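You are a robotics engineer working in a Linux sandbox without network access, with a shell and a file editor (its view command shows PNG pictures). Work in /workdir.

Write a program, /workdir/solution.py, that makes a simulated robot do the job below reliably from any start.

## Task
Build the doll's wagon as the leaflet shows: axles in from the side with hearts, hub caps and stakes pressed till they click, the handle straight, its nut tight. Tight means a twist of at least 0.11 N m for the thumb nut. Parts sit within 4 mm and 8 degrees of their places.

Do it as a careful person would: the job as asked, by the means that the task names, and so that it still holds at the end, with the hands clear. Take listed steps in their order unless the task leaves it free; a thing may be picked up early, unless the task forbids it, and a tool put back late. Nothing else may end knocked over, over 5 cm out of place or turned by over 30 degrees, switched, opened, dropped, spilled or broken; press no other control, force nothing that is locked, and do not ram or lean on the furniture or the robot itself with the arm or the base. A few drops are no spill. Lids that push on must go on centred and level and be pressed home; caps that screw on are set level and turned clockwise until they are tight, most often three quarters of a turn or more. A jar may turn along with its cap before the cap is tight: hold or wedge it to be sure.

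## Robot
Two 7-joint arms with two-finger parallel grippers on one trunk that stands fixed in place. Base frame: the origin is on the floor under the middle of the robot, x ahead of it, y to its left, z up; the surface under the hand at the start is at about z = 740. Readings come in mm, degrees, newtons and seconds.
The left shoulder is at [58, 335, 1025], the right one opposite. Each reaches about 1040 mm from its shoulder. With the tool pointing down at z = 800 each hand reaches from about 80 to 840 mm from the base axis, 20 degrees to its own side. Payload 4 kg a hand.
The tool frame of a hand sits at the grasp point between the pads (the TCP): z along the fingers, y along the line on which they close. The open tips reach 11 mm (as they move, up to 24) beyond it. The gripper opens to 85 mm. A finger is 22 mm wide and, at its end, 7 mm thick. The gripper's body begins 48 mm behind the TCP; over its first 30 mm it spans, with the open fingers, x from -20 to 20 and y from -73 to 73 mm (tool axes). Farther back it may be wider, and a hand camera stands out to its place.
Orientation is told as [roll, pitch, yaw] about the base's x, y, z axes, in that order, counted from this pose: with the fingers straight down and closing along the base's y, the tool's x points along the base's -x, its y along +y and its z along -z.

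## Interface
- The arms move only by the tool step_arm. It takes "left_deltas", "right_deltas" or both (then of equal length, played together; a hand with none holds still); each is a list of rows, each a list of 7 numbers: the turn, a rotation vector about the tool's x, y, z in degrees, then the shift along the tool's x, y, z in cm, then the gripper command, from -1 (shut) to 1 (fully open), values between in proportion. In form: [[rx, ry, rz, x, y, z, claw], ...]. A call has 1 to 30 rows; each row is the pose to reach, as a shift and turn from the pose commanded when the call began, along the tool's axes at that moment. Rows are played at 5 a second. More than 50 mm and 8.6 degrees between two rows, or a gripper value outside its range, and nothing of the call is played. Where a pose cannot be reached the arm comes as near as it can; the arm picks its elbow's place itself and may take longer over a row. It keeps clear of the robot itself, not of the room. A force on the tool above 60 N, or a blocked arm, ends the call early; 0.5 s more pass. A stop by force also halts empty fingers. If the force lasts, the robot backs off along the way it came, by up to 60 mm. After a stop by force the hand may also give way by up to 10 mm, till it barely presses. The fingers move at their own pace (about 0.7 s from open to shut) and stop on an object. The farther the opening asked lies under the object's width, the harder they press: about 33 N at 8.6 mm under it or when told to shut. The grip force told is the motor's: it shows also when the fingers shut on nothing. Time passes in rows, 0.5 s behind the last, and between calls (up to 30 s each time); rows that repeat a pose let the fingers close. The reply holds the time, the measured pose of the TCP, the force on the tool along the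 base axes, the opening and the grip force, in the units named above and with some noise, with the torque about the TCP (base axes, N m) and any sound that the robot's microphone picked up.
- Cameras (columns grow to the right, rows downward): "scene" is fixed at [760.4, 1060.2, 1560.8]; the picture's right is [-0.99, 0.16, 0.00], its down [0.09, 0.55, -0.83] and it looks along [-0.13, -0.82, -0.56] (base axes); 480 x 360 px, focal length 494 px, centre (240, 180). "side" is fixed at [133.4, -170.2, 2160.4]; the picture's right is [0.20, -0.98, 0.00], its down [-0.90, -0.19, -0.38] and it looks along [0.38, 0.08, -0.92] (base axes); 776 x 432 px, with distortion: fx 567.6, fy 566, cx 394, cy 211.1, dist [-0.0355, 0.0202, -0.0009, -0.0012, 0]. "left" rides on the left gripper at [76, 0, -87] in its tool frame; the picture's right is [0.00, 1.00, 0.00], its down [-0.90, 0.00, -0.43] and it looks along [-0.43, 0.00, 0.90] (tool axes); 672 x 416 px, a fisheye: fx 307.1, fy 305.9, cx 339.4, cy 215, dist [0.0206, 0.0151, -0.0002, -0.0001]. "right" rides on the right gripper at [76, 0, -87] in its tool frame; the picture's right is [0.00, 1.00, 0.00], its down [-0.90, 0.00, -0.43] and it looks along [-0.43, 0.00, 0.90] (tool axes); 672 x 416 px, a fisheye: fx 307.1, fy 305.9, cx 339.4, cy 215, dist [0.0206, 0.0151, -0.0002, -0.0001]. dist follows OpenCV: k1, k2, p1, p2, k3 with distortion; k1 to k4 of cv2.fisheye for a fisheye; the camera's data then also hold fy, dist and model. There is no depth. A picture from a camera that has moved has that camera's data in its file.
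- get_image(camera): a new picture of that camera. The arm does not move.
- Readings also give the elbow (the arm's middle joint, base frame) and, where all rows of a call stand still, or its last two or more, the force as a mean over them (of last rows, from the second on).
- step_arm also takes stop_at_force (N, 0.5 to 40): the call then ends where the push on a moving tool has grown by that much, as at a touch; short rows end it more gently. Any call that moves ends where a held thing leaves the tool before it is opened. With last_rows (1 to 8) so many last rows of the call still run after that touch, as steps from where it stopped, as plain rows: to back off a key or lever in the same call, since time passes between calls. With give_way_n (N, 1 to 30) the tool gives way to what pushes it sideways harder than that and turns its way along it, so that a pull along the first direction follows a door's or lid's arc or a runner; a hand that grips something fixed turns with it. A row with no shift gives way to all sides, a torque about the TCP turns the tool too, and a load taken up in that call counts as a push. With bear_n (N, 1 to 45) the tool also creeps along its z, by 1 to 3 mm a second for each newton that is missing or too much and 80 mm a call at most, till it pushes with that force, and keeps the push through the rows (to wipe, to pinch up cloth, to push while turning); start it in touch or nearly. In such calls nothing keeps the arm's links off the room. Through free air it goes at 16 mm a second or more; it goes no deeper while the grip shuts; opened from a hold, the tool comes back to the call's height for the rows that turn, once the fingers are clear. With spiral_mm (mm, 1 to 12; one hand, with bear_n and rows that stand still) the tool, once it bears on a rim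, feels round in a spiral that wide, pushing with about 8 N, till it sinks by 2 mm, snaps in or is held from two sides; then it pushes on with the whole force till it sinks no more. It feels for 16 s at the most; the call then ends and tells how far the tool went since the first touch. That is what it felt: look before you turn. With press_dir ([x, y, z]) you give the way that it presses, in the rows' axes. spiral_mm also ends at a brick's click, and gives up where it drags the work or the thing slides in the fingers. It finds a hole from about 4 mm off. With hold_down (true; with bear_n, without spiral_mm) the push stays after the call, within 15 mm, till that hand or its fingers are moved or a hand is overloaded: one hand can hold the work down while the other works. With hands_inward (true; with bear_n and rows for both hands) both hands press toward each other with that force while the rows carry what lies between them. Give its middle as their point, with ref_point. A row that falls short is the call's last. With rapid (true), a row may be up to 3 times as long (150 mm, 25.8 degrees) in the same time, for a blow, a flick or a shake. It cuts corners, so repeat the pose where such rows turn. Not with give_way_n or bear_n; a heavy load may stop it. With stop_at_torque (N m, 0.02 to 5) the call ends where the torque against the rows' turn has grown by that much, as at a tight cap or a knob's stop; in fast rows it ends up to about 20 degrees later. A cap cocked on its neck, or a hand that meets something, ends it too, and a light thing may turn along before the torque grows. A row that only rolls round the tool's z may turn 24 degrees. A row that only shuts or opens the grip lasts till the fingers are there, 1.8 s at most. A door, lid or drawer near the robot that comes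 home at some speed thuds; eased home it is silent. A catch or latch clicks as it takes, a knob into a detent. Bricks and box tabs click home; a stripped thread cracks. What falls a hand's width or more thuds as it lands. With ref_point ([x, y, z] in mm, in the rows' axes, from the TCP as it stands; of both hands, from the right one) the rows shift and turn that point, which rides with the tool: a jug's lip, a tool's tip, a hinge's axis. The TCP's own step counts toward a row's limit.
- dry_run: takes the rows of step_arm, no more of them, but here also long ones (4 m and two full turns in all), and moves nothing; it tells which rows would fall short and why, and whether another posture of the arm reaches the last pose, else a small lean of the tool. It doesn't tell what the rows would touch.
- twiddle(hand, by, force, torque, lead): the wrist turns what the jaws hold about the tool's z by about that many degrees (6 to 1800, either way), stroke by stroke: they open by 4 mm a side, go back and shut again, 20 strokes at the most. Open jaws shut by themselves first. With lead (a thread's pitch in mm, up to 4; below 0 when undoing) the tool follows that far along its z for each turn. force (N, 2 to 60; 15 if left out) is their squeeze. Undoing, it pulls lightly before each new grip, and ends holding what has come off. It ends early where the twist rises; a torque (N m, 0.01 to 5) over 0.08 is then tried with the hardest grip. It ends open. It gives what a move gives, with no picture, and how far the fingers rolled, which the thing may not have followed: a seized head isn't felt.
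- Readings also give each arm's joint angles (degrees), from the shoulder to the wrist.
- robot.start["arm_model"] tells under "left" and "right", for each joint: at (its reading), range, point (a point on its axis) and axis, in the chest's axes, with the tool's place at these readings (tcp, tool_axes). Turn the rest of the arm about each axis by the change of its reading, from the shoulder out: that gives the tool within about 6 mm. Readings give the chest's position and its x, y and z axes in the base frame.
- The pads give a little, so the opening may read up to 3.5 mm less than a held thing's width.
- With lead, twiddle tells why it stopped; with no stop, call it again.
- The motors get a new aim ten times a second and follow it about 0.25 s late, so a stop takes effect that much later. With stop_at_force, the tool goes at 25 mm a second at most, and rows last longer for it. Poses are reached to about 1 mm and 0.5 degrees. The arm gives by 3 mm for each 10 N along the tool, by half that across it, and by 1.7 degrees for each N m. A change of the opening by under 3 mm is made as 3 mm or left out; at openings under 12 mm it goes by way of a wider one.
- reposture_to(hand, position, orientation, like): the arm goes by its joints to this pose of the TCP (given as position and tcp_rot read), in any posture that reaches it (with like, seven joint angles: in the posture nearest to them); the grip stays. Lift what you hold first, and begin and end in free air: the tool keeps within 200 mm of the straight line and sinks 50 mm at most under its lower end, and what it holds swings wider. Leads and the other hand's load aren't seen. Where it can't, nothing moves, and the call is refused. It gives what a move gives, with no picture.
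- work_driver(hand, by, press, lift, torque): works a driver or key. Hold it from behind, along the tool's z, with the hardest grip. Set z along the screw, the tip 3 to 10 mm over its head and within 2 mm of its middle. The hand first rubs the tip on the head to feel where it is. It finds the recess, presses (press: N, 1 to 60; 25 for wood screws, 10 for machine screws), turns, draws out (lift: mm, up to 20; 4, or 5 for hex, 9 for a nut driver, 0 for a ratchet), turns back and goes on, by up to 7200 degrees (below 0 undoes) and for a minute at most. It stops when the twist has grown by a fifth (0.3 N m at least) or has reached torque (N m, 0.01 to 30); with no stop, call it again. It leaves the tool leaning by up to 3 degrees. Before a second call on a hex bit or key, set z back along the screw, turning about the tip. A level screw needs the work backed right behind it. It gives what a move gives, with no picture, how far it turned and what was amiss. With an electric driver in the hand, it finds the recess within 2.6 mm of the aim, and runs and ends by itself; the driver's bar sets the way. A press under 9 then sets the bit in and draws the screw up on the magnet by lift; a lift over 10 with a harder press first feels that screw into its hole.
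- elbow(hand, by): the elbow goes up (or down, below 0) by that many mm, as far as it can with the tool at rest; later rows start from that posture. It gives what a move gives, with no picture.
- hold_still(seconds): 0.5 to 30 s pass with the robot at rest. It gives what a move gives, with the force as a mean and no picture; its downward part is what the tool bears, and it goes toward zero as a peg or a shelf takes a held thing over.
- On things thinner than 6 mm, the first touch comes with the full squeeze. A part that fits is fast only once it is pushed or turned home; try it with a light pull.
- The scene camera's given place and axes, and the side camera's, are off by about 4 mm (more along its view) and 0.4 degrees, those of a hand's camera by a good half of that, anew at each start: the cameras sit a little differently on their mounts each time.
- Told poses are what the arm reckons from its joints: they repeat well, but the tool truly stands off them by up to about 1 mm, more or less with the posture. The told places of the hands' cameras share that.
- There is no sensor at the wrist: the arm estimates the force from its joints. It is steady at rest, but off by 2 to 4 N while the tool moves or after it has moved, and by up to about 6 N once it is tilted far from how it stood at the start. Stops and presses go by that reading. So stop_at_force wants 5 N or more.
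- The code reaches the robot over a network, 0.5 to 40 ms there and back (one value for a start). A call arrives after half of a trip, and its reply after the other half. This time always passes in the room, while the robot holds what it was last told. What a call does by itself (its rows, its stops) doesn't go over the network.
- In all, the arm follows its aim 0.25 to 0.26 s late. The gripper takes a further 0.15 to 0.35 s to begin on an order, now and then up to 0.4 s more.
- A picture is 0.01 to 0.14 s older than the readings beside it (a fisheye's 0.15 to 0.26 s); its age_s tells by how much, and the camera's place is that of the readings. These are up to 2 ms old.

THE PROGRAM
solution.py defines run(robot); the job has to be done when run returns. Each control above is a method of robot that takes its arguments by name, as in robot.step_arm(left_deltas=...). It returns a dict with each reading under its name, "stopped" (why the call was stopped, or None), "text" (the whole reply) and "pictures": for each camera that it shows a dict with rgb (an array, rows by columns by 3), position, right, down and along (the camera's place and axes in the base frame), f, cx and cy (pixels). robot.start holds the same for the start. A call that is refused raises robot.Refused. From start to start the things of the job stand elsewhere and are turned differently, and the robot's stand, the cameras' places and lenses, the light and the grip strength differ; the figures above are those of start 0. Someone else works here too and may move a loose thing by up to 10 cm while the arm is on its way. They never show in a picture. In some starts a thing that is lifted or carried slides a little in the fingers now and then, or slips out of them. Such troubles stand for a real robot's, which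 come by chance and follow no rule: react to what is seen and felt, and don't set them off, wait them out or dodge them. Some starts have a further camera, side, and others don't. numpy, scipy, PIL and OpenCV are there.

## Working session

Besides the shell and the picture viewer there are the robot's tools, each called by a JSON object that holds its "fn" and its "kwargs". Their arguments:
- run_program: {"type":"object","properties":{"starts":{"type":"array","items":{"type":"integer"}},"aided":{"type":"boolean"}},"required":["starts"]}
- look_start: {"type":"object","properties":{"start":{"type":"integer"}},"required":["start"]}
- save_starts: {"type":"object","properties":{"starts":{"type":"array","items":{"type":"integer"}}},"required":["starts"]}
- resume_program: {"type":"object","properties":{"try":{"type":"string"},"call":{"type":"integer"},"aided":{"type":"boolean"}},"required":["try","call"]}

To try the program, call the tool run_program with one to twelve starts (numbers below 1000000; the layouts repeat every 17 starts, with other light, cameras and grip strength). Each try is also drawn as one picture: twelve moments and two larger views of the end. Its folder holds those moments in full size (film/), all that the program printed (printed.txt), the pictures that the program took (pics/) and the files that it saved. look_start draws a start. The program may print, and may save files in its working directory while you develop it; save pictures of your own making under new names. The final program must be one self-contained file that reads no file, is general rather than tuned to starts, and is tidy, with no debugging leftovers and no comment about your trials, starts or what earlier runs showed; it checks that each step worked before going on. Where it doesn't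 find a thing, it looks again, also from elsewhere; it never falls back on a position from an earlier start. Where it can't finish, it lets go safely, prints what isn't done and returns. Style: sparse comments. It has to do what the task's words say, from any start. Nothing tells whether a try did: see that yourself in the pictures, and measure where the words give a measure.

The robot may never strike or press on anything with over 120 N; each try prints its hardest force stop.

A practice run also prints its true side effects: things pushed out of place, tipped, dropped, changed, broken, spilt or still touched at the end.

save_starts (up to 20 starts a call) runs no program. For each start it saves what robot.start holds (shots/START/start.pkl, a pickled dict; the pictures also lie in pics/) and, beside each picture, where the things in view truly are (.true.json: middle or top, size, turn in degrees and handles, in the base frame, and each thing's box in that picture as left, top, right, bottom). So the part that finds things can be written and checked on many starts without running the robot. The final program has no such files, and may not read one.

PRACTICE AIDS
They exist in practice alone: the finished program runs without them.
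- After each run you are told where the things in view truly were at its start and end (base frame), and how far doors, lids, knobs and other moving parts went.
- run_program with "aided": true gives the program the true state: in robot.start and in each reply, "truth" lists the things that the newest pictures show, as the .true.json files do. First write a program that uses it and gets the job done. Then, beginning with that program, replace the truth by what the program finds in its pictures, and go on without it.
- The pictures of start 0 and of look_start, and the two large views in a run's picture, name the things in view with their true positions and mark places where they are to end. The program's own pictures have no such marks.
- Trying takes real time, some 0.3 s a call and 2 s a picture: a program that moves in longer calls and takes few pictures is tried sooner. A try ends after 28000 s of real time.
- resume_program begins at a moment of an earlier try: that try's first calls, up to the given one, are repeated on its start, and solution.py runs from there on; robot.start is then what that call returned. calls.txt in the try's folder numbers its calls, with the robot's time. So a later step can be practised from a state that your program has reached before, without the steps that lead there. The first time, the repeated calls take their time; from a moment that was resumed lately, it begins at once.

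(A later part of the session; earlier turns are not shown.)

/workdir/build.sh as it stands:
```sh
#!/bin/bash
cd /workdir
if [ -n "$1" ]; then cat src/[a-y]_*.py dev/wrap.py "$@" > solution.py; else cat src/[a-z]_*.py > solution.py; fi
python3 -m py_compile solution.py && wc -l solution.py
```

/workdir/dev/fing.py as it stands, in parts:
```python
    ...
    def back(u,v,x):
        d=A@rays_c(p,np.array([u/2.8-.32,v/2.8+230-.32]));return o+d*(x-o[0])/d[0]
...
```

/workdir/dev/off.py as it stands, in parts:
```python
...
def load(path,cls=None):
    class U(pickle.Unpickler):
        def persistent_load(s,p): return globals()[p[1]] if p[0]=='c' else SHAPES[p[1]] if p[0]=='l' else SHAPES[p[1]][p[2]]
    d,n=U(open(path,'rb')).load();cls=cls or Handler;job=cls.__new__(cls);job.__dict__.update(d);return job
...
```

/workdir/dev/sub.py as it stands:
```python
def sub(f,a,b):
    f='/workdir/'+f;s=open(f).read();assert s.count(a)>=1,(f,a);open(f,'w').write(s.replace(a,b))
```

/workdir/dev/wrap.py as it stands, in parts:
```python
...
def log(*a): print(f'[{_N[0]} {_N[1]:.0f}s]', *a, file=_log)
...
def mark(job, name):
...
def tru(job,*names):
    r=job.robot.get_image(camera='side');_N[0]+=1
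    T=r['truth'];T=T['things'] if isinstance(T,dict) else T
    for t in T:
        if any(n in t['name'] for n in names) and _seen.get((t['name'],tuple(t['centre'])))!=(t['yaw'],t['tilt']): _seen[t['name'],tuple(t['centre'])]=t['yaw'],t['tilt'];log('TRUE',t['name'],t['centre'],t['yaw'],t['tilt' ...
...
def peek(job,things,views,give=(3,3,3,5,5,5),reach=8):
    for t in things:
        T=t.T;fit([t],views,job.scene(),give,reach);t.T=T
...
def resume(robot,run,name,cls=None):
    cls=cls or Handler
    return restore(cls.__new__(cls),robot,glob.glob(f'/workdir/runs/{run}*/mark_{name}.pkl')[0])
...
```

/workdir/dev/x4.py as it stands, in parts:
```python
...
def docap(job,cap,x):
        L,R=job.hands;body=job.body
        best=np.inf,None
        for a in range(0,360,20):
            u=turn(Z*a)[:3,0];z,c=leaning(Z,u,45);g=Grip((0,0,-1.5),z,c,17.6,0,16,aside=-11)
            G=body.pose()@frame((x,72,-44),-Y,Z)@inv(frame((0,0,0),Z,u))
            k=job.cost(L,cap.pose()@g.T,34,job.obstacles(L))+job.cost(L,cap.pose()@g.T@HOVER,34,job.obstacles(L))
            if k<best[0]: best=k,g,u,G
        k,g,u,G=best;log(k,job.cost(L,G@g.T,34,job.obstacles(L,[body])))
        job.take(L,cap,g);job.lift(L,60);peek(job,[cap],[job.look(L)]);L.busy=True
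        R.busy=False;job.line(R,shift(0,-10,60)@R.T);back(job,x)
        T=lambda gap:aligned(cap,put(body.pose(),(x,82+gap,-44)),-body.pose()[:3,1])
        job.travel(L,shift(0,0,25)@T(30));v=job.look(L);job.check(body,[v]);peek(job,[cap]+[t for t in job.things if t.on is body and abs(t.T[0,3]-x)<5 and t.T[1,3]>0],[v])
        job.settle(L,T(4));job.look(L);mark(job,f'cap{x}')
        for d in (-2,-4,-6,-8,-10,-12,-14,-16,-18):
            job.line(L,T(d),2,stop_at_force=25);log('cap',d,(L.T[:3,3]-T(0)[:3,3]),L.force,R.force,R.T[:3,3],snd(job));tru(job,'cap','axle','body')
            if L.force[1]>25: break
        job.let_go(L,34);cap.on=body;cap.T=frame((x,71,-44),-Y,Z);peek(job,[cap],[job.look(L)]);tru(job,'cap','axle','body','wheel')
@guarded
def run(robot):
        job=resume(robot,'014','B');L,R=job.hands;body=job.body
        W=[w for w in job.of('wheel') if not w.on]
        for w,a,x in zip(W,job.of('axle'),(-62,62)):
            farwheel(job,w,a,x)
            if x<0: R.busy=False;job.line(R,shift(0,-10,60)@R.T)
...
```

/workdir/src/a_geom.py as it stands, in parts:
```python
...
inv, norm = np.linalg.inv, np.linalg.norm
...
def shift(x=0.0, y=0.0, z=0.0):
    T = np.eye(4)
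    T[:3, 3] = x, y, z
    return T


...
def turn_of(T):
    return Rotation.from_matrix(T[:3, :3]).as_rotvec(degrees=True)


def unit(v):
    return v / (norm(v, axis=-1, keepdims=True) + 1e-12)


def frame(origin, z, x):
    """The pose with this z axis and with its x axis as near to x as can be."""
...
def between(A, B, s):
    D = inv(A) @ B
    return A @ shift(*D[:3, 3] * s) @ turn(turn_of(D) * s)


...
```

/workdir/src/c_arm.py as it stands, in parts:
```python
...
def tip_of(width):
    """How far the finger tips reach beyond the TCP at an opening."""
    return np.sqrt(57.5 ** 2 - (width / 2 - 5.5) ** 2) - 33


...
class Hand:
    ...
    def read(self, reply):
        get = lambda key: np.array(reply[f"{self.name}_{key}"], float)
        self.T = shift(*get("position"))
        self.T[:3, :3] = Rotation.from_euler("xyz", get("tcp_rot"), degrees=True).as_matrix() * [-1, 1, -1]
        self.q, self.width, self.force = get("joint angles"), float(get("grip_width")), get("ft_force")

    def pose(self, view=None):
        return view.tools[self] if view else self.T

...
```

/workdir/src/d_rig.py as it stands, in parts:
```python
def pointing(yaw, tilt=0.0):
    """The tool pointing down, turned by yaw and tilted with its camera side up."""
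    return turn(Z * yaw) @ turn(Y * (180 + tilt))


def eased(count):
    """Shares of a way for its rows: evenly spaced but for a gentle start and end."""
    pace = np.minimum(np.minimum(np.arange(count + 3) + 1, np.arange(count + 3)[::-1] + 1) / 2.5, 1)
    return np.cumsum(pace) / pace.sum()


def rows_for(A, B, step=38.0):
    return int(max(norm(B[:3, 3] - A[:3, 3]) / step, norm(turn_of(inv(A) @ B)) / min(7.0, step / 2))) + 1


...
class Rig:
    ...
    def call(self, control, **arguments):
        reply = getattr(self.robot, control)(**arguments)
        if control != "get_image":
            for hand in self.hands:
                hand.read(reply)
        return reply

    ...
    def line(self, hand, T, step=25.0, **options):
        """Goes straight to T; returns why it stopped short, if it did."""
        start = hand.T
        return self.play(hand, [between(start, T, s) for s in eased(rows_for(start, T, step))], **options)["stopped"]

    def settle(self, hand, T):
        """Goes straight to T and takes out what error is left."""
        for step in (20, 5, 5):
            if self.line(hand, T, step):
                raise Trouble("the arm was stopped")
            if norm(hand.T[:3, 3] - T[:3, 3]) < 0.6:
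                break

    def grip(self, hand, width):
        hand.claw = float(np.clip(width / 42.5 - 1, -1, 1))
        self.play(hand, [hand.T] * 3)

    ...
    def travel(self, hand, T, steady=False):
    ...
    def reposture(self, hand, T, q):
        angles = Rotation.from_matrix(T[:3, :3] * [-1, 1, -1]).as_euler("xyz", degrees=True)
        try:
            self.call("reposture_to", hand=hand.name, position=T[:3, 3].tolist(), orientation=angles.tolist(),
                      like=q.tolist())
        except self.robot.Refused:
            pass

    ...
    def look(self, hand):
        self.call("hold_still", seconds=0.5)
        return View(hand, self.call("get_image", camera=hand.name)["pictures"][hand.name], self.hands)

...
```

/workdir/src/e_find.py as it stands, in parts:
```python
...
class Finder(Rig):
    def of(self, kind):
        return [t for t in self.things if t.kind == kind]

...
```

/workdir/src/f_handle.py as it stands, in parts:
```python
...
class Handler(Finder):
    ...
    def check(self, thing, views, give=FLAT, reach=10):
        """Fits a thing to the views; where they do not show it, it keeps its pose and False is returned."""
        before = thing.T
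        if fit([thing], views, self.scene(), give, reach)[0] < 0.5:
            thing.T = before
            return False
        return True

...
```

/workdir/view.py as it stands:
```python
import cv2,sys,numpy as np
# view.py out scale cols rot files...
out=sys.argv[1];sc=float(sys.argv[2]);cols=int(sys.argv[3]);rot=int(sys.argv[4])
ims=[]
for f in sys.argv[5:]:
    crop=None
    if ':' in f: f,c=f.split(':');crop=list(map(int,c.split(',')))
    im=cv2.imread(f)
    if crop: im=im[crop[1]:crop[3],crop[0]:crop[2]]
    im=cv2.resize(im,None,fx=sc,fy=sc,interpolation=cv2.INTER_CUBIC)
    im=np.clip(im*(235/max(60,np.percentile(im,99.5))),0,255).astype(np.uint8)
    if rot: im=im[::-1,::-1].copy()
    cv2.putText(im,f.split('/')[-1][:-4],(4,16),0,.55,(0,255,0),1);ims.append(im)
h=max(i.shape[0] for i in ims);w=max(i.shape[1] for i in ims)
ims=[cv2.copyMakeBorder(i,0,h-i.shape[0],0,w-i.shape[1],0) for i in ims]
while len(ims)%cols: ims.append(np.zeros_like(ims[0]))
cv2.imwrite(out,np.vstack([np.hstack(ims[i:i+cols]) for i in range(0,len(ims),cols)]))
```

{"fn": "resume_program", "kwargs": {"try": "014_start0", "call": 310, "aided": true}}

```text
start 0: the program ran to its end; ended at 618 s after 65 calls; force stops 0; side effects: none; picture: runs/015_start0/film.png
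truly, at the start (base frame, mm): doll wagon body middle [614.0, -65.0, 768.0], turned 93.0 degrees; wagon axle middle [657.0, 260.0, 761.0], turned -174.0 degrees; wagon wheel middle [468.0, 244.0, 774.0], turned -74.0 degrees; wagon wheel middle [491.0, 168.0, 774.0], turned -74.0 degrees; wagon axle middle [701.0, 264.0, 761.0], turned -174.0 degrees; wagon wheel middle [522.0, 260.0, 774.0], turned -74.0 degrees; wagon wheel middle [544.0, 183.0, 774.0], turned -74.0 degrees; long side rail middle [481.0, -10.0, 745.0], turned 82.0 degrees; short end rail middle [764.0, -351.0, 745.0], turned 170.0 degrees; long side rail middle [535.0, -422.0, 745.0], turned 41.0 degrees; short end rail middle [796.0, -465.0, 745.0], turned 66.0 degrees; wagon handle middle [627.0, -285.0, 744.0], turned -21.0 degrees; hub cap middle [792.0, 281.0, 746.0], turned -40.0 degrees; hub cap middle [789.0, 204.0, 746.0], turned 96.0 degrees; corner stake middle [659.0, 120.0, 748.0], turned -23.0 degrees; corner stake middle [495.0, -133.0, 748.0], turned -82.0 degrees
truly, at the end (base frame, mm): doll wagon body middle [463.0, -152.0, 768.0], turned -179.0 degrees; wagon axle middle [562.0, -151.0, 783.0], turned 1.0 degrees; wagon wheel middle [439.0, -215.0, 782.0], turned 1.0 degrees; wagon wheel middle [563.0, -213.0, 782.0], turned 1.0 degrees; wagon axle middle [438.0, -152.0, 783.0], turned 1.0 degrees; wagon wheel middle [437.0, -89.0, 782.0], turned 1.0 degrees; wagon wheel middle [561.0, -88.0, 782.0], turned 1.0 degrees; long side rail middle [300.0, -20.0, 745.0], turned 90.0 degrees; short end rail middle [764.0, -351.0, 745.0], turned 170.0 degrees; long side rail middle [535.0, -422.0, 745.0], turned 41.0 degrees; short end rail middle [796.0, -465.0, 745.0], turned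 66.0 degrees; wagon handle middle [627.0, -285.0, 744.0], turned -21.0 degrees; hub cap middle [792.0, 281.0, 746.0], turned -40.0 degrees; hub cap middle [789.0, 204.0, 746.0], turned 96.0 degrees; corner stake middle [659.0, 120.0, 748.0], turned -23.0 degrees; corner stake middle [350.0, 67.0, 748.0], turned 179.0 degrees
Traceback (most recent call last):
  File "solution.py", line 1044, in run
    try: f(robot)
         ~^^^^^^^
  File "solution.py", line 1130, in run
    for c,x in zip(job.of('cap'),(-62,62)): docap(job,c,x)
                                            ~~~~~^^^^^^^^^
  File "solution.py", line 1112, in docap
    k,g,u,G=best;log(k,job.cost(L,G@g.T,34,job.obstacles(L,[body])))
    ^^^^^^^
ValueError: not enough values to unpack (expected 4, got 2)
```

```bash
cd /workdir && ./lg 015 | grep -v '774.0\]' | grep -E -v 'step_|repos'
```

```text
[310 520s] [(np.float64(0.5152900994639193), 0), (np.float64(0.4682665786960128), 1)]
[314 527s] fit#64 wheel on - q=0.92 moved [ 0.2 0.1 -0. ] [ 0.3 -0.9 -0.8] at [544.2 183.7 774. ]
[328 552s] fit#65 body on - q=0.53 moved [-1.3 -0.6 0. ] [-0. 0. 0.] at [ 462.9 -152.2 767.9]
[334 561s] fit#66 body on - q=0.81 moved [ 0.9 0.8 -0. ] [ 0. -0. 0.2] at [ 463.8 -151.3 767.9]
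[334 561s] fit#67 wheel on left q=0.99 moved [-1.2 0.2 2.2] [ 0.5 0.6 -0. ] at [559.6 -38.6 803.1]
[334 561s] fit#68 axle on body q=0.82 moved [-0. 0. 0.4] [1.4 0.1 0.7] at [ 561.8 -149.9 783.6]
[338 569s] wheel on None
[339 569s] TRUE doll wagon body [464.0, -151.0, 768.0] -180.0 180
[339 569s] TRUE wagon axle [562.0, -151.0, 784.0] 2.0 90
[339 569s] TRUE wagon wheel [439.0, -214.0, 782.0] 0.0 90
[339 569s] TRUE wagon wheel [563.0, -213.0, 782.0] 1.0 90
[339 569s] TRUE wagon axle [438.0, -151.0, 783.0] 1.0 90
[339 569s] TRUE wagon wheel [561.0, -88.0, 784.0] 1.0 91
[343 574s] fit#69 wheel on body q=0.90 moved [-0.2 2. 2.1] [-0.9 -1.2 -0.2] at [561.4 -86.5 779.9]
[343 574s] fit#70 axle on body q=0.00 moved [0. 0. 0.] [0. 0. 0.] at [ 561.8 -150. 784. ]
[344 574s] TRUE wagon axle [562.0, -151.0, 783.0] 1.0 90
[344 574s] TRUE wagon wheel [561.0, -88.0, 782.0] 1.0 90
[345 576s] [(np.float64(0.294158816072473), 0), (np.float64(0.2534817521143978), 1)]
[349 581s] fit#71 wheel on - q=0.89 moved [-0.1 1.2 -0. ] [ 0.3 -1. 0.8] at [521.8 260.7 774. ]
[359 596s] fit#72 body on - q=0.83 moved [ 0.7 -0.5 -0. ] [ 0. -0. -0.3] at [ 464.4 -151.8 767.9]
[367 608s] fit#73 body on - q=0.84 moved [-0.9 0.8 -0. ] [0. 0. 0.3] at [ 463.5 -151. 767.9]
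[367 608s] fit#74 wheel on left q=0.99 moved [-1.4 0.2 0.6] [-1.1 0.6 0. ] at [437.7 -38.5 803.1]
[367 608s] fit#75 axle on body q=0.59 moved [-0.3 -0.2 0.2] [0.8 0. 0.2] at [ 437.8 -151. 783.8]
[369 613s] wheel on None
[370 613s] TRUE doll wagon body [463.0, -152.0, 768.0] -179.0 180
[370 613s] TRUE wagon wheel [438.0, -215.0, 782.0] 0.0 89
[370 613s] TRUE wagon axle [438.0, -152.0, 784.0] 3.0 89
[370 613s] TRUE wagon wheel [437.0, -88.0, 786.0] 0.0 91
[374 618s] fit#76 wheel on body q=0.93 moved [-0.4 1. 1.9] [-0.6 -1.4 -0.1] at [437.3 -88.2 780.1]
[374 618s] fit#77 axle on body q=0.00 moved [0. 0. 0.] [0. 0. 0.] at [ 437.5 -150.8 784. ]
[375 618s] TRUE wagon wheel [439.0, -215.0, 782.0] 1.0 90
[375 618s] TRUE wagon axle [438.0, -152.0, 783.0] 1.0 90
[375 618s] TRUE wagon wheel [437.0, -89.0, 782.0] 1.0 90
[375 618s] MARK wheels real 175
[375 618s] Traceback (most recent call last):
 File "solution.py", line 1044, in run
 try: f(robot)
 ~^^^^^^^
 File "solution.py", line 1130, in run
 for c,x in zip(job.of('cap'),(-62,62)): docap(job,c,x)
 ~~~~~^^^^^^^^^
 File "solution.py", line 1112, in docap
 k,g,u,G=best;log(k,job.cost(L,G@g.T,34,job.obstacles(L,[body])))
 ^^^^^^^
ValueError: not enough values to unpack (expected 4, got 2)
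```

```bash
cd /workdir && python3 - <<'EOF'
exec(open('/workdir/dev/sub.py').read())
sub('dev/x4.py',"17.6,0,16,aside=-11)","17.6,0,16,aside=11)")
s=open('dev/x4.py').read();i=s.index('@guarded')
open('dev/xlib.py','a').write(s[:i])
open('dev/x4.py','w').write('''@guarded
def run(robot):
        job=resume(robot,'015','wheels');L,R=job.hands;body=job.body
        for c,x in zip(job.of('cap'),(62,-62)): docap(job,c,x)
        mark(job,'caps')
''')
EOF
./build.sh dev/xlib.py dev/x4.py
```

```text
1126 solution.py
```

{"fn": "resume_program", "kwargs": {"try": "015_start0", "call": 375, "aided": true}}

```text
start 0: the program ran to its end; ended at 740 s after 105 calls; force stops 0; side effects: none; picture: runs/016_start0/film.png
truly, at the start (base frame, mm): doll wagon body middle [614.0, -65.0, 768.0], turned 93.0 degrees; wagon axle middle [657.0, 260.0, 761.0], turned -174.0 degrees; wagon wheel middle [468.0, 244.0, 774.0], turned -74.0 degrees; wagon wheel middle [491.0, 168.0, 774.0], turned -74.0 degrees; wagon axle middle [701.0, 264.0, 761.0], turned -174.0 degrees; wagon wheel middle [522.0, 260.0, 774.0], turned -74.0 degrees; wagon wheel middle [544.0, 183.0, 774.0], turned -74.0 degrees; long side rail middle [481.0, -10.0, 745.0], turned 82.0 degrees; short end rail middle [764.0, -351.0, 745.0], turned 170.0 degrees; long side rail middle [535.0, -422.0, 745.0], turned 41.0 degrees; short end rail middle [796.0, -465.0, 745.0], turned 66.0 degrees; wagon handle middle [627.0, -285.0, 744.0], turned -21.0 degrees; hub cap middle [792.0, 281.0, 746.0], turned -40.0 degrees; hub cap middle [789.0, 204.0, 746.0], turned 96.0 degrees; corner stake middle [659.0, 120.0, 748.0], turned -23.0 degrees; corner stake middle [495.0, -133.0,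 748.0], turned -82.0 degrees
truly, at the end (base frame, mm): doll wagon body middle [458.0, -159.0, 768.0], turned -178.0 degrees; wagon axle middle [557.0, -154.0, 783.0], turned 2.0 degrees; wagon wheel middle [434.0, -222.0, 782.0], turned 2.0 degrees; wagon wheel middle [559.0, -217.0, 782.0], turned 2.0 degrees; wagon axle middle [432.0, -159.0, 783.0], turned 2.0 degrees; wagon wheel middle [431.0, -98.0, 782.0], turned 2.0 degrees; wagon wheel middle [555.0, -92.0, 782.0], turned 2.0 degrees; long side rail middle [300.0, -20.0, 745.0], turned 90.0 degrees; short end rail middle [764.0, -351.0, 745.0], turned 170.0 degrees; long side rail middle [535.0, -422.0, 745.0], turned 41.0 degrees; short end rail middle [796.0, -465.0, 745.0], turned 66.0 degrees; wagon handle middle [627.0, -285.0, 744.0], turned -21.0 degrees; hub cap middle [765.0, 323.0, 746.0], turned -34.0 degrees; hub cap middle [430.0, -78.0, 783.0], turned -178.0 degrees; corner stake middle [659.0, 120.0, 748.0], turned -23.0 degrees; corner stake middle [350.0, 67.0, 748.0], turned 179.0 degrees
```

```bash
cd /workdir && ./lg 016 | grep -v '774.0\]' | grep -E -v 'step_|repos'; ./lg 016 'step.*\{.*\{' 300 | head
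```

```text
[375 618s] 0.06468860871831855 0.1712570323541761
[379 625s] fit#78 cap on - q=0.84 moved [-0.3 0.2 -0. ] [-0. -0. 1.6] at [789. 204.2 746.3]
[387 636s] fit#79 cap on left q=0.79 moved [-0.3 0.4 0.4] [0.3 0.9 0.4] at [788.6 204.1 806.4]
[392 641s] fit#80 body on - q=0.78 moved [ 0.6 -1.6 0. ] [ 0. -0. -0.1] at [ 464.2 -152.7 767.9]
[400 655s] fit#81 body on - q=0.89 moved [-0.7 2.3 -0. ] [ 0. -0. 0.] at [ 463.5 -150.4 767.9]
[400 655s] fit#82 cap on left q=0.88 moved [ 0.2 0.2 -0.3] [ 0.1 -1.4 0.1] at [438.2 -34.6 809.6]
[400 655s] fit#83 wheel on body q=0.97 moved [-0.4 -1.1 -0. ] [-3.5 -0.9 -0.8] at [437.4 -89.7 782. ]
[400 655s] fit#84 axle on body q=0.47 moved [-0. -0. 0.] [0.1 0. 0.2] at [ 437.5 -150.1 784. ]
[403 658s] MARK cap62 real 53
[404 660s] cap -2 [-0. -2.4 -0.3] [-0.9 1.8 0. ] [ 0.7 -1.9 -0.8] [ 438.4 -245.6 800.2] {}
[405 660s] TRUE doll wagon body [463.0, -152.0, 768.0] -179.0 180
[405 660s] TRUE wagon axle [562.0, -151.0, 783.0] 1.0 90
[405 660s] TRUE wagon axle [438.0, -152.0, 783.0] 1.0 90
[405 660s] TRUE hub cap [792.0, 281.0, 746.0] -40.0 0
[405 660s] TRUE hub cap [437.0, -65.0, 784.0] 180.0 90
[406 662s] cap -4 [-0.4 -3.5 -0.3] [-1. 1.8 -0.2] [ 0.7 -1.8 -1. ] [ 438.4 -245.6 800.2] {}
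[407 662s] TRUE hub cap [437.0, -66.0, 784.0] 179.0 90
[408 663s] cap -6 [-0.1 -6.1 0.4] [-0.9 2.3 -0.6] [ 0.8 -2.5 -1. ] [ 438.4 -245.7 800.2] {}
[409 663s] TRUE wagon axle [438.0, -153.0, 784.0] 2.0 90
[409 663s] TRUE hub cap [437.0, -69.0, 785.0] -177.0 90
[410 664s] cap -8 [ 0.5 -8.5 0.2] [-1.1 2.5 -0.5] [ 0.8 -1.9 -0.9] [ 438.4 -245.6 800.2] {}
[411 664s] TRUE doll wagon body [464.0, -152.0, 768.0] -179.0 180
[411 664s] TRUE wagon axle [438.0, -153.0, 783.0] 2.0 90
[411 664s] TRUE hub cap [437.0, -71.0, 784.0] -178.0 90
[412 666s] cap -10 [ 0.2 -9.7 0.1] [-1.6 2.2 -0.6] [ 0.8 -2.1 -0.9] [ 438.4 -245.6 800.2] {}
[413 666s] TRUE hub cap [437.0, -72.0, 785.0] -180.0 90
[414 667s] cap -12 [ 0.3 -11. 0.3] [-0.9 4.7 -0.3] [ 1. -4.1 -0.7] [ 438.4 -246.5 800.2] {}
[415 667s] TRUE wagon axle [438.0, -154.0, 783.0] 1.0 90
[415 667s] TRUE hub cap [437.0, -74.0, 784.0] -178.0 90
[416 669s] cap -14 [ 0.6 -12.2 -0.6] [-0.7 7.7 -0.2] [ 0.6 -6.2 -0.2] [ 438.4 -247.3 800.3] {}
[417 669s] TRUE wagon axle [438.0, -155.0, 783.0] 0.0 90
[417 669s] TRUE hub cap [437.0, -75.0, 784.0] -177.0 90
[418 670s] cap -16 [ 0.7 -13.7 -0.6] [-1.5 10.3 -0.7] [ 0.2 -8.6 0.3] [ 438.4 -248.7 800.6] {}
[419 670s] TRUE wagon axle [438.0, -157.0, 783.0] 1.0 90
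[419 670s] TRUE hub cap [438.0, -77.0, 784.0] -179.0 90
[420 672s] cap -18 [ 0.1 -17.4 -0.5] [-0.6 11.5 -0.4] [ 0.5 -8.4 -0.5] [ 438.2 -249.6 800.3] {}
[421 672s] TRUE doll wagon body [464.0, -154.0, 768.0] -179.0 180
[421 672s] TRUE wagon axle [562.0, -152.0, 783.0] 1.0 90
[421 672s] TRUE wagon axle [438.0, -157.0, 783.0] 0.0 90
[421 672s] TRUE hub cap [437.0, -77.0, 783.0] -179.0 90
[425 676s] fit#85 cap on body q=1.00 moved [-1.7 1.5 1.8] [ 0.1 -0. 1.7] at [438.6 -71.7 782.2]
[426 676s] TRUE doll wagon body [465.0, -154.0, 768.0] 180.0 180
[426 676s] TRUE wagon axle [563.0, -154.0, 783.0] 0.0 90
[426 676s] TRUE wagon wheel [438.0, -216.0, 782.0] 0.0 90
[426 676s] TRUE wagon wheel [563.0, -216.0, 782.0] 0.0 90
[426 676s] TRUE wagon axle [438.0, -153.0, 783.0] 0.0 90
[426 676s] TRUE wagon wheel [439.0, -92.0, 782.0] 0.0 90
[426 676s] TRUE wagon wheel [563.0, -91.0, 782.0] 0.0 90
[426 676s] TRUE hub cap [439.0, -72.0, 783.0] 180.0 90
[426 676s] 0.0658536585369831 0.0
[432 687s] fit#86 cap on - q=1.00 moved [-0.6 0.6 -0. ] [-0. -0. -0.9] at [791.5 281.4 746.3]
[441 700s] fit#87 cap on left q=0.86 moved [-0.3 0.3 0.1] [0.4 0.8 0.4] at [791.1 281.4 806.2]
[446 706s] fit#88 body on - q=0.54 moved [ 0.2 -3.7 0. ] [ 0. 0. -0.8] at [ 463.7 -154.1 767.9]
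[454 719s] fit#89 body on - q=0.75 moved [ 1.8 2.9 -0. ] [ 0. -0. -0.] at [ 465.5 -151.2 767.9]
[454 719s] fit#90 cap on left q=0.00 moved [0. 0. 0.] [ 0. -0. -0.] at [561.2 -36.6 808.4]
[454 719s] fit#91 wheel on body q=0.95 moved [ 1.3 -3. 0.7] [-3. -0.7 -1.9] at [562.7 -93. 781.3]
[454 719s] fit#92 axle on body q=0.00 moved [0. 0. 0.] [0. 0. 0.] at [ 563.5 -151.5 784. ]
[457 722s] MARK cap-62 real 86
[458 724s] cap -2 [ 0.4 -2.4 0.5] [0.4 2.5 0.5] [-1.1 -1. 0.2] [ 561.5 -247.9 800. ] {}
[459 724s] TRUE hub cap [765.0, 323.0, 746.0] -34.0 0
[460 725s] cap -4 [-0.7 -4.1 -0.2] [0.2 2.3 0.4] [-0.9 -1. 0.3] [ 561.4 -247.9 800. ] {}
[462 726s] cap -6 [ 1. -5.5 -0. ] [-1. 2.2 0.2] [-0.7 -0.9 0.5] [ 561.5 -247.9 800. ] {}
[463 726s] TRUE wagon axle [563.0, -155.0, 783.0] 0.0 90
[464 728s] cap -8 [-0.3 -6.6 -0. ] [-0.3 4.3 0.4] [-1. -3.5 0.3] [ 561.4 -248.7 799.9] {}
[465 728s] TRUE wagon axle [563.0, -156.0, 783.0] 0.0 90
[466 730s] cap -10 [ 0.6 -8.4 0.1] [-0.6 6.8 0.9] [-0.6 -4.4 -0.4] [ 561.3 -250.3 800. ] {}
[467 730s] TRUE wagon axle [563.0, -158.0, 783.0] 0.0 90
[468 731s] cap -12 [ 0.4 -10. 0.1] [0.1 9.3 1.4] [-0.2 -7.1 -0.7] [ 561.3 -251.9 800. ] {}
[469 731s] TRUE wagon axle [563.0, -160.0, 783.0] 0.0 90
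[470 733s] cap -14 [ 0.7 -11.6 0.2] [-0.4 12.7 2.2] [ 0.2 -9.1 0.1] [ 561.2 -253.2 800.1] {}
[471 733s] TRUE wagon axle [563.0, -161.0, 783.0] 0.0 90
[472 734s] cap -16 [ 1.1 -13.9 0.1] [-0.3 15.6 2.9] [ -0.2 -11.7 0.4] [ 561.3 -255.3 800.2] {}
[473 734s] TRUE wagon axle [564.0, -163.0, 783.0] 0.0 90
[474 736s] cap -18 [ 1.3 -15.4 -0. ] [ 0. 17.9 3.7] [ 0. -13.2 0.7] [ 561.5 -257.2 800.2] {}
[475 736s] TRUE wagon axle [564.0, -165.0, 783.0] 0.0 90
[479 740s] fit#93 cap on body q=0.15 moved [ 3.1 -0.1 -1. ] [-0.2 0.1 -0.7] at [561. -74.7 785. ]
[480 740s] TRUE doll wagon body [458.0, -159.0, 768.0] -178.0 180
[480 740s] TRUE wagon axle [557.0, -154.0, 783.0] 2.0 90
[480 740s] TRUE wagon wheel [434.0, -222.0, 782.0] 2.0 90
[480 740s] TRUE wagon wheel [559.0, -217.0, 782.0] 2.0 90
[480 740s] TRUE wagon axle [432.0, -159.0, 783.0] 2.0 90
[480 740s] TRUE wagon wheel [431.0, -98.0, 782.0] 2.0 90
[480 740s] TRUE wagon wheel [555.0, -92.0, 782.0] 2.0 90
[480 740s] TRUE hub cap [430.0, -78.0, 783.0] -178.0 90
[480 740s] MARK caps real 105
```

```bash
cd /workdir && sed -n '/^\[432 /,/^\[454 /p' runs/016*/log.txt | grep -v fit | cut -c1-260 | sed 's/  */ /g'; grep -E '^\[(41[4-9]|42[0-3]) ' runs/016*/log.txt | grep step | cut -c1-250; python3 -c "
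import pickle;s=pickle.load(open('shots/0/start.pkl','rb'));print(list(s))"; python3 view.py v/a.png 0.5 3 0 runs/016*/fits/0{78,79,82,85,87,90}_0.jpg
```

```text
[433 689s] step_ l 3 [764.1 328.9 812.6] w 33.7 F [-0.8 2. -0.3] q [-18 62 -1 65 -55 56 111] 
[434 690s] step_ l 5 [774.2 310.8 790.7] w 33.7 F [-0.2 1.8 0.5] q [-17 65 -2 62 -55 55 111] 
[435 692s] step_ l 4 [775.3 311.2 790.8] w 33.7 F [-0.1 1.9 -0.5] q [-16 65 -1 62 -55 55 111] 
[436 693s] step_ l 4 [774. 311.7 791.8] w 33.7 F [ 0. 1.5 -0.8] q [-16 65 -1 62 -55 55 111] 
[437 695s] step_ l 7 [787.6 288.6 766.2] w 33.7 F [-0.1 2.9 -0.5] q [-15 68 -3 60 -56 52 111] {'stop_at_force': 12} 
[438 697s] step_ l 3 [787.5 288.7 766.3] w 16.8 F [ 0. 2.9 -0.7] q [-15 68 -3 60 -56 52 111] 
[439 699s] step_ l 8 [787.3 288.7 826.5] w 16.8 F [-0.3 1.7 -0.8] q [-15 63 -2 61 -54 56 106] 
[442 702s] step_ r 6 [ 438.3 -255.3 860.9] w 0.0 F [ 0.6 0.7 -1.3] q [ 10 25 -1 114 0 41 -101] {'stopped in row 6 (left hand)': 'the held thing left the tool; the commanded pose is now the measured one'} stopped in row 6 (left hand): the held
[443 703s] step_ r 3 [ 438.4 -255.2 860.7] w 0.0 F [-0.6 0.7 -1.5] q [ 10 25 -1 114 0 41 -101] 
[444 705s] step_ r 8 [ 562.3 -250.2 850.7] w 0.0 F [-1.4 -0.2 0.1] q [ 9 38 0 90 -1 52 -98] 
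[447 708s] step_ r 6 [ 560.7 -254.5 799.4] w 0.0 F [-0.5 0.2 1.5] q [ 9 43 1 93 -1 45 -98] 
[448 709s] step_ r 4 [ 560.8 -255.5 801.3] w 0.0 F [ 0.4 -0.3 -0.4] q [ 9 43 1 93 -1 45 -98] 
[449 710s] step_ r 4 [ 561.1 -254.1 799.5] w 0.0 F [-1.1 -0.5 1. ] q [ 10 43 1 92 -1 45 -98] 
[450 712s] step_ r 6 [ 561.3 -248. 799.9] w 0.0 F [-0.9 -1.3 0.5] q [ 10 43 1 92 -1 45 -98] {'stop_at_force': 6} 
[451 715s] step_ l 13 [698.6 112.7 822.4] w 0.0 F [-0.4 3.5 0.7] q [ 3 57 6 76 -65 55 28] 
[452 718s] step_ l 13 [561.3 -16.8 817.2] w 0.0 F [-2.2 1.7 -0.2] q [ 21 52 11 91 -73 55 -50] 
[414 667s]     step_ l 5 [437.  -53.5 794. ] w 17.7 F [-0.9  4.7 -0.3] q [ 12  49 -18 114 -90  28 -27] {'stop_at_force': 25}  
[416 669s]     step_ l 5 [437.3 -54.7 793.1] w 17.7 F [-0.7  7.7 -0.2] q [ 12  49 -18 113 -90  27 -27] {'stop_at_force': 25}  
[418 670s]     step_ l 5 [437.4 -56.2 793.1] w 17.7 F [-1.5 10.3 -0.7] q [ 12  49 -18 113 -90  27 -26] {'stop_at_force': 25}  
[420 672s]     step_ l 6 [436.8 -59.9 793.2] w 17.7 F [-0.6 11.5 -0.4] q [ 12  49 -18 113 -91  27 -26] {'stop_at_force': 25}  
[422 673s]     step_ l 3 [436.  -62.6 794.2] w 33.2 F [-0.3  7.4 -1.7] q [ 12  50 -18 113 -91  28 -26]   
[423 675s]     step_ l 6 [435.6 -19.3 840.4] w 33.7 F [-1.3  2.4 -1.4] q [  8  42 -16 116 -80  33 -35]   
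['stopped', 'text', 'time', 'left_position', 'left_tcp_rot', 'left_ft_force', 'left_ft_torque', 'left_grip_width', 'left_finger_force', 'left_joint angles', 'left_elbow', 'right_position', 'right_tcp_rot', 'right_ft_force', 'right_ft_torque', 'right_grip_width', 'right_finger_force', 'right_joint angles', 'right_elbow', 'chest position', 'chest axes', 'pictures', 'arm_model']
```

View /workdir/v/a.png

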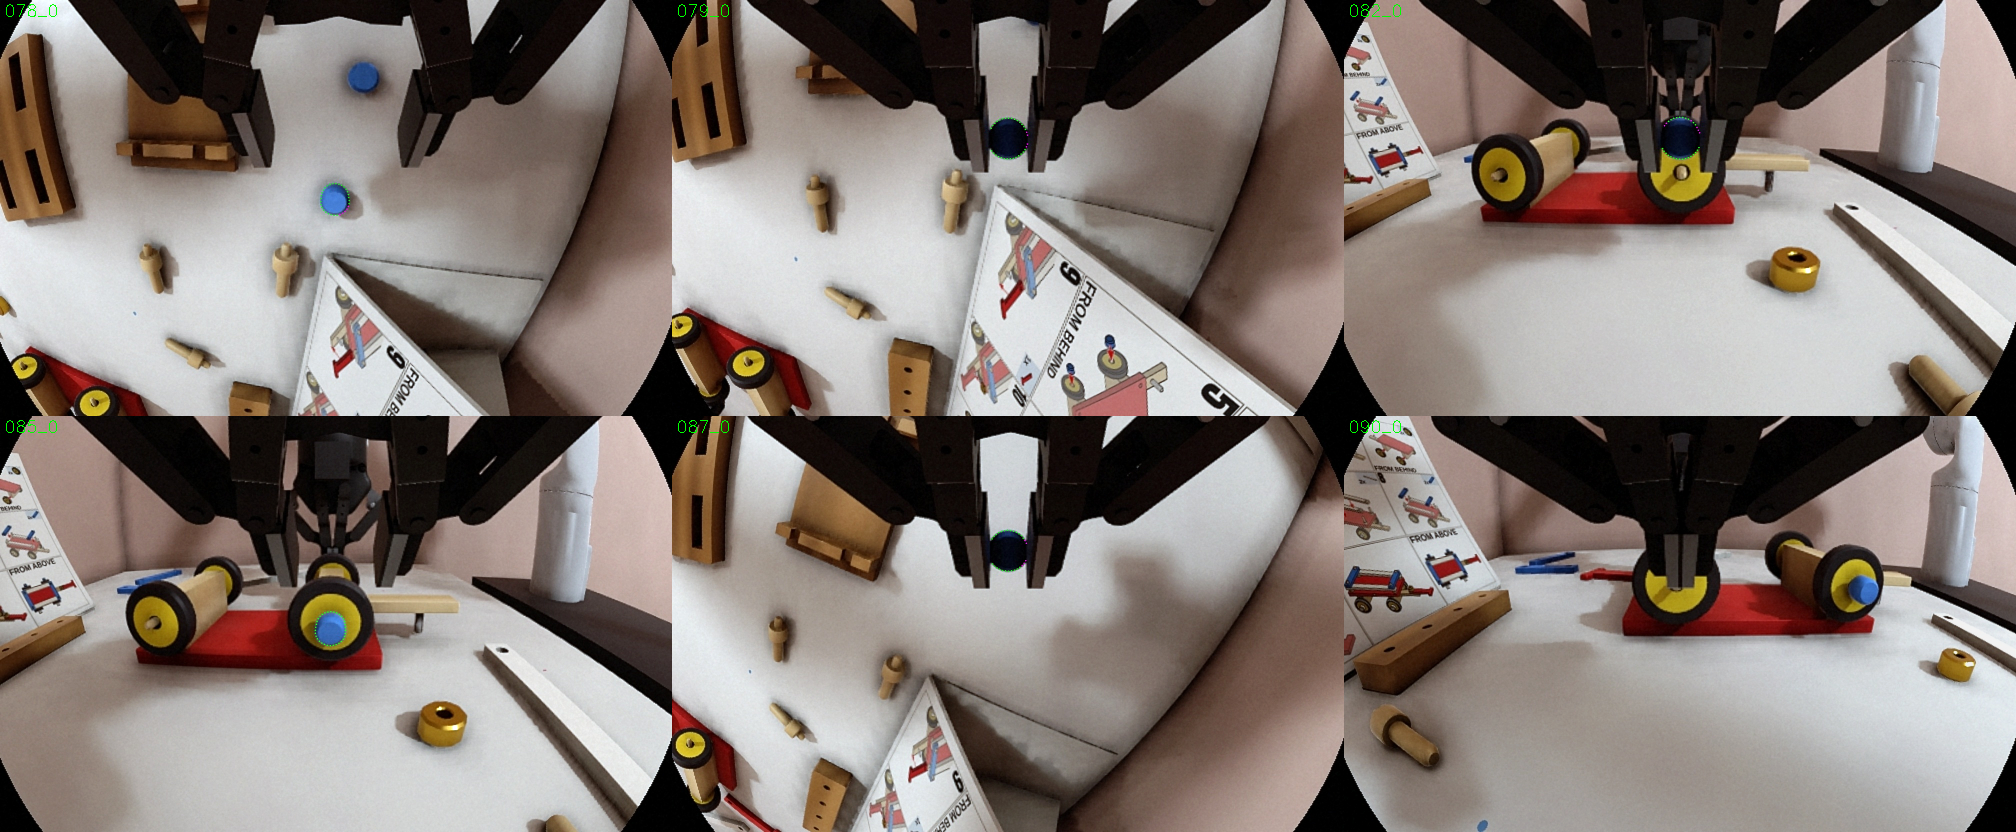

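```bash
cd /workdir && cat > dev/x4.py <<'EOF'
def duo(job,goals,step,**o):
    n=max(rows_for(h.T,T,step) for h,T in goals.items());k={}
    for h,T in goals.items():
        k[h.name+'_deltas']=[[*map(float,turn_of(D)),*map(float,D[:3,3]/10),h.claw] for D in (inv(h.T)@between(h.T,T,s) for s in eased(n))]
    return job.call('step_arm',**k,**o)
@guarded
def run(robot):
        job=resume(robot,'016','caps');L,R=job.hands;body=job.body;x=62
        R.busy=False;job.line(R,shift(0,-10,60)@R.T);job.line(L,shift(0,0,40)@L.T);job.check(body,[job.look(L)],reach=20);back(job,x)
        job.grip(L,0)
        def at(gap): return body.pose()@frame((x,87+11+gap,-44),Z,-Y)@shift(0,0,8-tip_of(0))
        job.travel(L,shift(0,0,50)@at(8));v=job.look(L);job.check(body,[v]);peek(job,[c for c in job.of('cap') if c.T[0,3]==x],[v]);job.settle(L,at(8));job.line(L,at(1),3,stop_at_force=6)
        n=body.pose()[:3,1];A,B=L.T,R.T;mark(job,'press')
        for d in (1.5,3,4.5,6,7.5,9,10.5,12):
            r=duo(job,{L:shift(*-n*1.5)@L.T,R:shift(*n*1.5)@R.T},2);log('press',d,L.T[:3,3]-A[:3,3],R.T[:3,3]-B[:3,3],L.force,R.force);tru(job,'cap','axle','body')
            if 'click' in r['text']: log(r['text'][-300:])
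            if L.force[1]>32: break
        duo(job,{L:shift(*n*6)@A,R:shift(*-n*6)@B},3);tru(job,'cap','axle','body','wheel')
        job.line(L,shift(0,0,60)@L.T);job.line(R,shift(0,0,60)@R.T);R.busy=False;v=job.look(L);job.check(body,[v]);peek(job,[c for c in job.of('cap') if c.T[0,3]==x],[v])
        mark(job,'pressed')
EOF
./build.sh dev/xlib.py dev/x4.py
```

```text
1141 solution.py
```

{"fn": "resume_program", "kwargs": {"try": "016_start0", "call": 480, "aided": true}}

```text
start 0: the program ran to its end; ended at 784 s after 40 calls; force stops 0; side effects: none; picture: runs/017_start0/film.png
truly, at the start (base frame, mm): doll wagon body middle [614.0, -65.0, 768.0], turned 93.0 degrees; wagon axle middle [657.0, 260.0, 761.0], turned -174.0 degrees; wagon wheel middle [468.0, 244.0, 774.0], turned -74.0 degrees; wagon wheel middle [491.0, 168.0, 774.0], turned -74.0 degrees; wagon axle middle [701.0, 264.0, 761.0], turned -174.0 degrees; wagon wheel middle [522.0, 260.0, 774.0], turned -74.0 degrees; wagon wheel middle [544.0, 183.0, 774.0], turned -74.0 degrees; long side rail middle [481.0, -10.0, 745.0], turned 82.0 degrees; short end rail middle [764.0, -351.0, 745.0], turned 170.0 degrees; long side rail middle [535.0, -422.0, 745.0], turned 41.0 degrees; short end rail middle [796.0, -465.0, 745.0], turned 66.0 degrees; wagon handle middle [627.0, -285.0, 744.0], turned -21.0 degrees; hub cap middle [792.0, 281.0, 746.0], turned -40.0 degrees; hub cap middle [789.0, 204.0, 746.0], turned 96.0 degrees; corner stake middle [659.0, 120.0, 748.0], turned -23.0 degrees; corner stake middle [495.0, -133.0, 748.0], turned -82.0 degrees
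truly, at the end (base frame, mm): doll wagon body middle [463.0, -145.0, 768.0], turned 178.0 degrees; wagon axle middle [561.0, -150.0, 784.0], turned 2.0 degrees; wagon wheel middle [434.0, -207.0, 782.0], turned -2.0 degrees; wagon wheel middle [559.0, -212.0, 782.0], turned -1.0 degrees; wagon axle middle [437.0, -145.0, 783.0], turned -2.0 degrees; wagon wheel middle [439.0, -80.0, 782.0], turned -5.0 degrees; wagon wheel middle [563.0, -10.0, 747.0], turned 13.0 degrees; long side rail middle [300.0, -20.0, 745.0], turned 90.0 degrees; short end rail middle [764.0, -351.0, 745.0], turned 170.0 degrees; long side rail middle [535.0, -422.0, 745.0], turned 41.0 degrees; short end rail middle [796.0, -465.0, 745.0], turned 66.0 degrees; wagon handle middle [627.0, -285.0, 744.0], turned -21.0 degrees; hub cap middle [613.0, -98.0, 746.0], turned -88.0 degrees; hub cap middle [440.0, -66.0, 783.0], turned 178.0 degrees; corner stake middle [659.0, 120.0, 748.0], turned -23.0 degrees; corner stake middle [350.0, 67.0, 748.0], turned 179.0 degrees
```

```bash
cd /workdir && ./lg 017 . 260| grep -v '774.0\]' | grep -E -v 'step_|repos'; ./lg 017 'click' 300 | head
```

```text
[484 745s] fit#94 body on - q=0.84 moved [-2.4 -3.4 -0. ] [ 0. -0. 1.] at [ 463.1 -154.6 767.9]
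[488 749s] fit#95 body on - q=0.83 moved [ 0.3 -2. -0. ] [ 0. -0. -0.2] at [ 463.4 -156.6 767.9]
[496 764s] fit#96 body on - q=0.77 moved [-0.7 0.6 -0. ] [0. 0. 0.2] at [ 462.7 -156. 767.9]
[496 764s] fit#97 cap on body q=0.96 moved [-0.8 2.4 -0.4] [ 1.1 -0.1 0.2] at [436.8 -76.5 784.4]
[498 767s] MARK press real 63
[499 768s] press 1.5 [-0.1 -0.4 -1.1] [-0.6 1.5 0.1] [-0.5 2.3 1.5] [ 1.1 -4.4 -0.3]
[500 768s] TRUE doll wagon body [463.0, -156.0, 768.0] -180.0 180
[500 768s] TRUE wagon axle [562.0, -155.0, 783.0] 0.0 90
[500 768s] TRUE wagon axle [437.0, -156.0, 783.0] 0.0 90
[500 768s] TRUE hub cap [613.0, -98.0, 746.0] -88.0 180
[500 768s] TRUE hub cap [437.0, -76.0, 783.0] -179.0 90
[501 770s] press 3 [ 0.2 -0.4 -1.1] [-0.5 1.7 0.1] [-0.3 5. 1.6] [ 0.9 -6.1 0.1]
[502 770s] TRUE wagon axle [561.0, -155.0, 783.0] 0.0 90
[503 771s] press 4.5 [ 0.3 -0.5 -1.1] [-0.4 1.7 0.2] [-0.9 8. 1.6] [ 0.9 -8.3 0.1]
[505 772s] press 6 [ 0.8 -0.4 -1. ] [-0.7 2. 0.2] [-1.3 9.9 1.7] [ 0.6 -11.1 0.7]
[506 772s] TRUE hub cap [438.0, -76.0, 783.0] -180.0 90
[507 774s] press 7.5 [ 0.8 -0.4 -1. ] [-1. 2.1 0.1] [-1. 12.7 2.4] [ 1.4 -13.3 0.7]
[508 774s] TRUE wagon axle [437.0, -156.0, 783.0] -1.0 90
[509 775s] press 9 [ 1. -0.5 -1.1] [-1.1 2.2 0.1] [-2.3 14.3 3.3] [ 1.7 -14.8 0.8]
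[510 775s] TRUE hub cap [438.0, -76.0, 783.0] 180.0 90
[511 776s] press 10.5 [ 1. -0.6 -1. ] [-1.2 2.3 0.2] [-2.7 17.2 4.3] [ 1.2 -17.8 1.2]
[513 778s] press 12 [ 1.2 -1.4 -0.8] [-1.3 2.4 0.2] [-2.5 17.7 5.2] [ 1.1 -19.5 1.3]
[514 778s] TRUE wagon axle [437.0, -155.0, 783.0] -1.0 90
[514 778s] TRUE hub cap [438.0, -76.0, 783.0] 179.0 90
[516 779s] TRUE wagon wheel [438.0, -218.0, 782.0] 1.0 90
[516 779s] TRUE wagon wheel [561.0, -217.0, 782.0] 0.0 90
[516 779s] TRUE wagon axle [437.0, -156.0, 783.0] 1.0 90
[516 779s] TRUE wagon wheel [437.0, -93.0, 783.0] 1.0 90
[516 779s] TRUE wagon wheel [562.0, -93.0, 782.0] 0.0 90
[516 779s] TRUE hub cap [436.0, -77.0, 783.0] -179.0 90
[520 784s] fit#98 body on - q=0.85 moved [-0. 11.5 -0. ] [ 0. 0. -2.2] at [ 462.7 -144.6 767.9]
[520 784s] fit#99 cap on body q=0.87 moved [-1.1 -0. 0.1] [ 0.4 -0.1 0.6] at [440.1 -66.5 783.9]
[520 784s] MARK pressed real 81
```

```bash
cd /workdir && ./lg 017 '^\[(49[0-9]|51[3-9]).*step' 200; python3 view.py v/a.png 0.5 2 0 runs/017*/fits/0{96,98}_0.jpg; ls runs/017*/film
```

```text
[490 752s] step_ r 4 [ 437.9 -256.8 800.6] w 0.0 F [-0.3 -0.3 1.7] 
[491 754s] step_ r 6 [ 438. -249.6 799.9] w 0.0 F [-0.6 -2. 0.6] {'stop_at_force': 6} 
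[492 756s] step_ l 3 [561.5 -25.2 876.7] w 0.0 F [-1.6 1.8 -0.7] 
[493 759s] step_ l 15 [449.1 -43.2 842.7] w 0.0 F [-0.6 1.7 1.1] 
[494 762s] step_ l 14 [436.8 -50.5 849.4] w 0.0 F [ 0.7 1.5 -0.1] 
[497 765s] step_ l 6 [435.6 -50.3 800.3] w 0.0 F [-0.1 0.9 1.5] 
[498 767s] step_ l 6 [435.6 -57.8 800.7] w 0.0 F [-0.4 0.5 0.9] {'stop_at_force': 6} 
[499 768s] step_ l 4 [435.5 -58.2 799.6] w 0.0 F [-0.5 2.3 1.5] 
[513 778s] step_ l 4 [436.8 -59.2 799.9] w 0.0 F [-2.5 17.7 5.2] {'heard': 'snap'} 
[515 779s] step_ l 6 [435.1 -59.2 800.4] w 0.0 F [-0.8 7.4 1.4] 
[517 781s] step_ l 6 [434.8 -61.5 860.7] w 0.0 F [ 1.4 1. -0.5] 
[518 783s] step_ r 6 [ 439.5 -246.3 859.1] w 0.0 F [ 0.5 -0.2 -2.5] 
00_618s.png
01_618s.png
02_651s.png
03_651s.png
04_686s.png
05_686s.png
06_724s.png
07_724s.png
08_763s.png
09_763s.png
10_784s.png
11_784s.png
```

View /workdir/v/a.png

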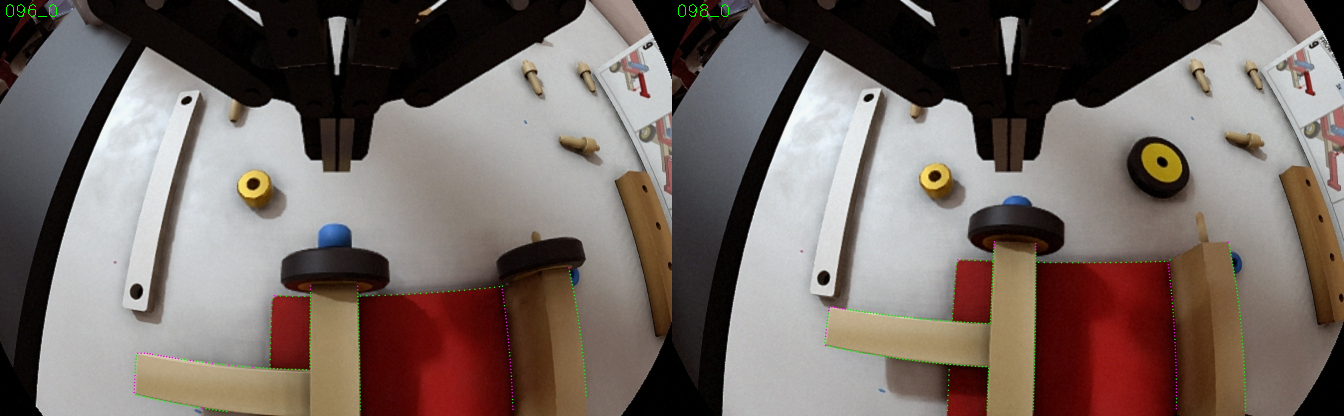

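```bash
cd /workdir && cat > dev/x5.py <<'EOF'
@guarded
def run(robot):
        job=Handler(robot);L,R=job.hands
        job.travel(L,shift(500,100,850)@pointing(120,10));job.reposture(L,shift(500,100,850)@pointing(120,10),L.q)
        aim=shift(500,100,850)@pointing(120,10);rng=np.random.default_rng(0);out=[]
        for i in range(70):
            size=(30,30,30,5,5,1.5,0)[i%7];d=unit(rng.normal(size=3))*size-(aim[:3,3]-(500,100,850))*.3*(size>10)
            T=shift(*d)@aim;n=rows_for(aim,T,(10,3)[i//35]);S=list(eased(n))+[1]*(2*(i%2))
            rows=[[0,0,0,*map(float,(inv(aim)@between(aim,T,s))[:3,3]/10),1] for s in S]
            job.call('step_arm',left_deltas=rows);aim=T;e=L.T[:3,3]-aim[:3,3];r=turn_of(L.T@inv(aim))
            job.call('hold_still',seconds=.5);out.append(np.r_[size,i%2,d,e,L.T[:3,3]-aim[:3,3],r])
        np.save('err.npy',out)
EOF
./build.sh dev/xlib.py dev/x5.py
```

```text
1133 solution.py
```

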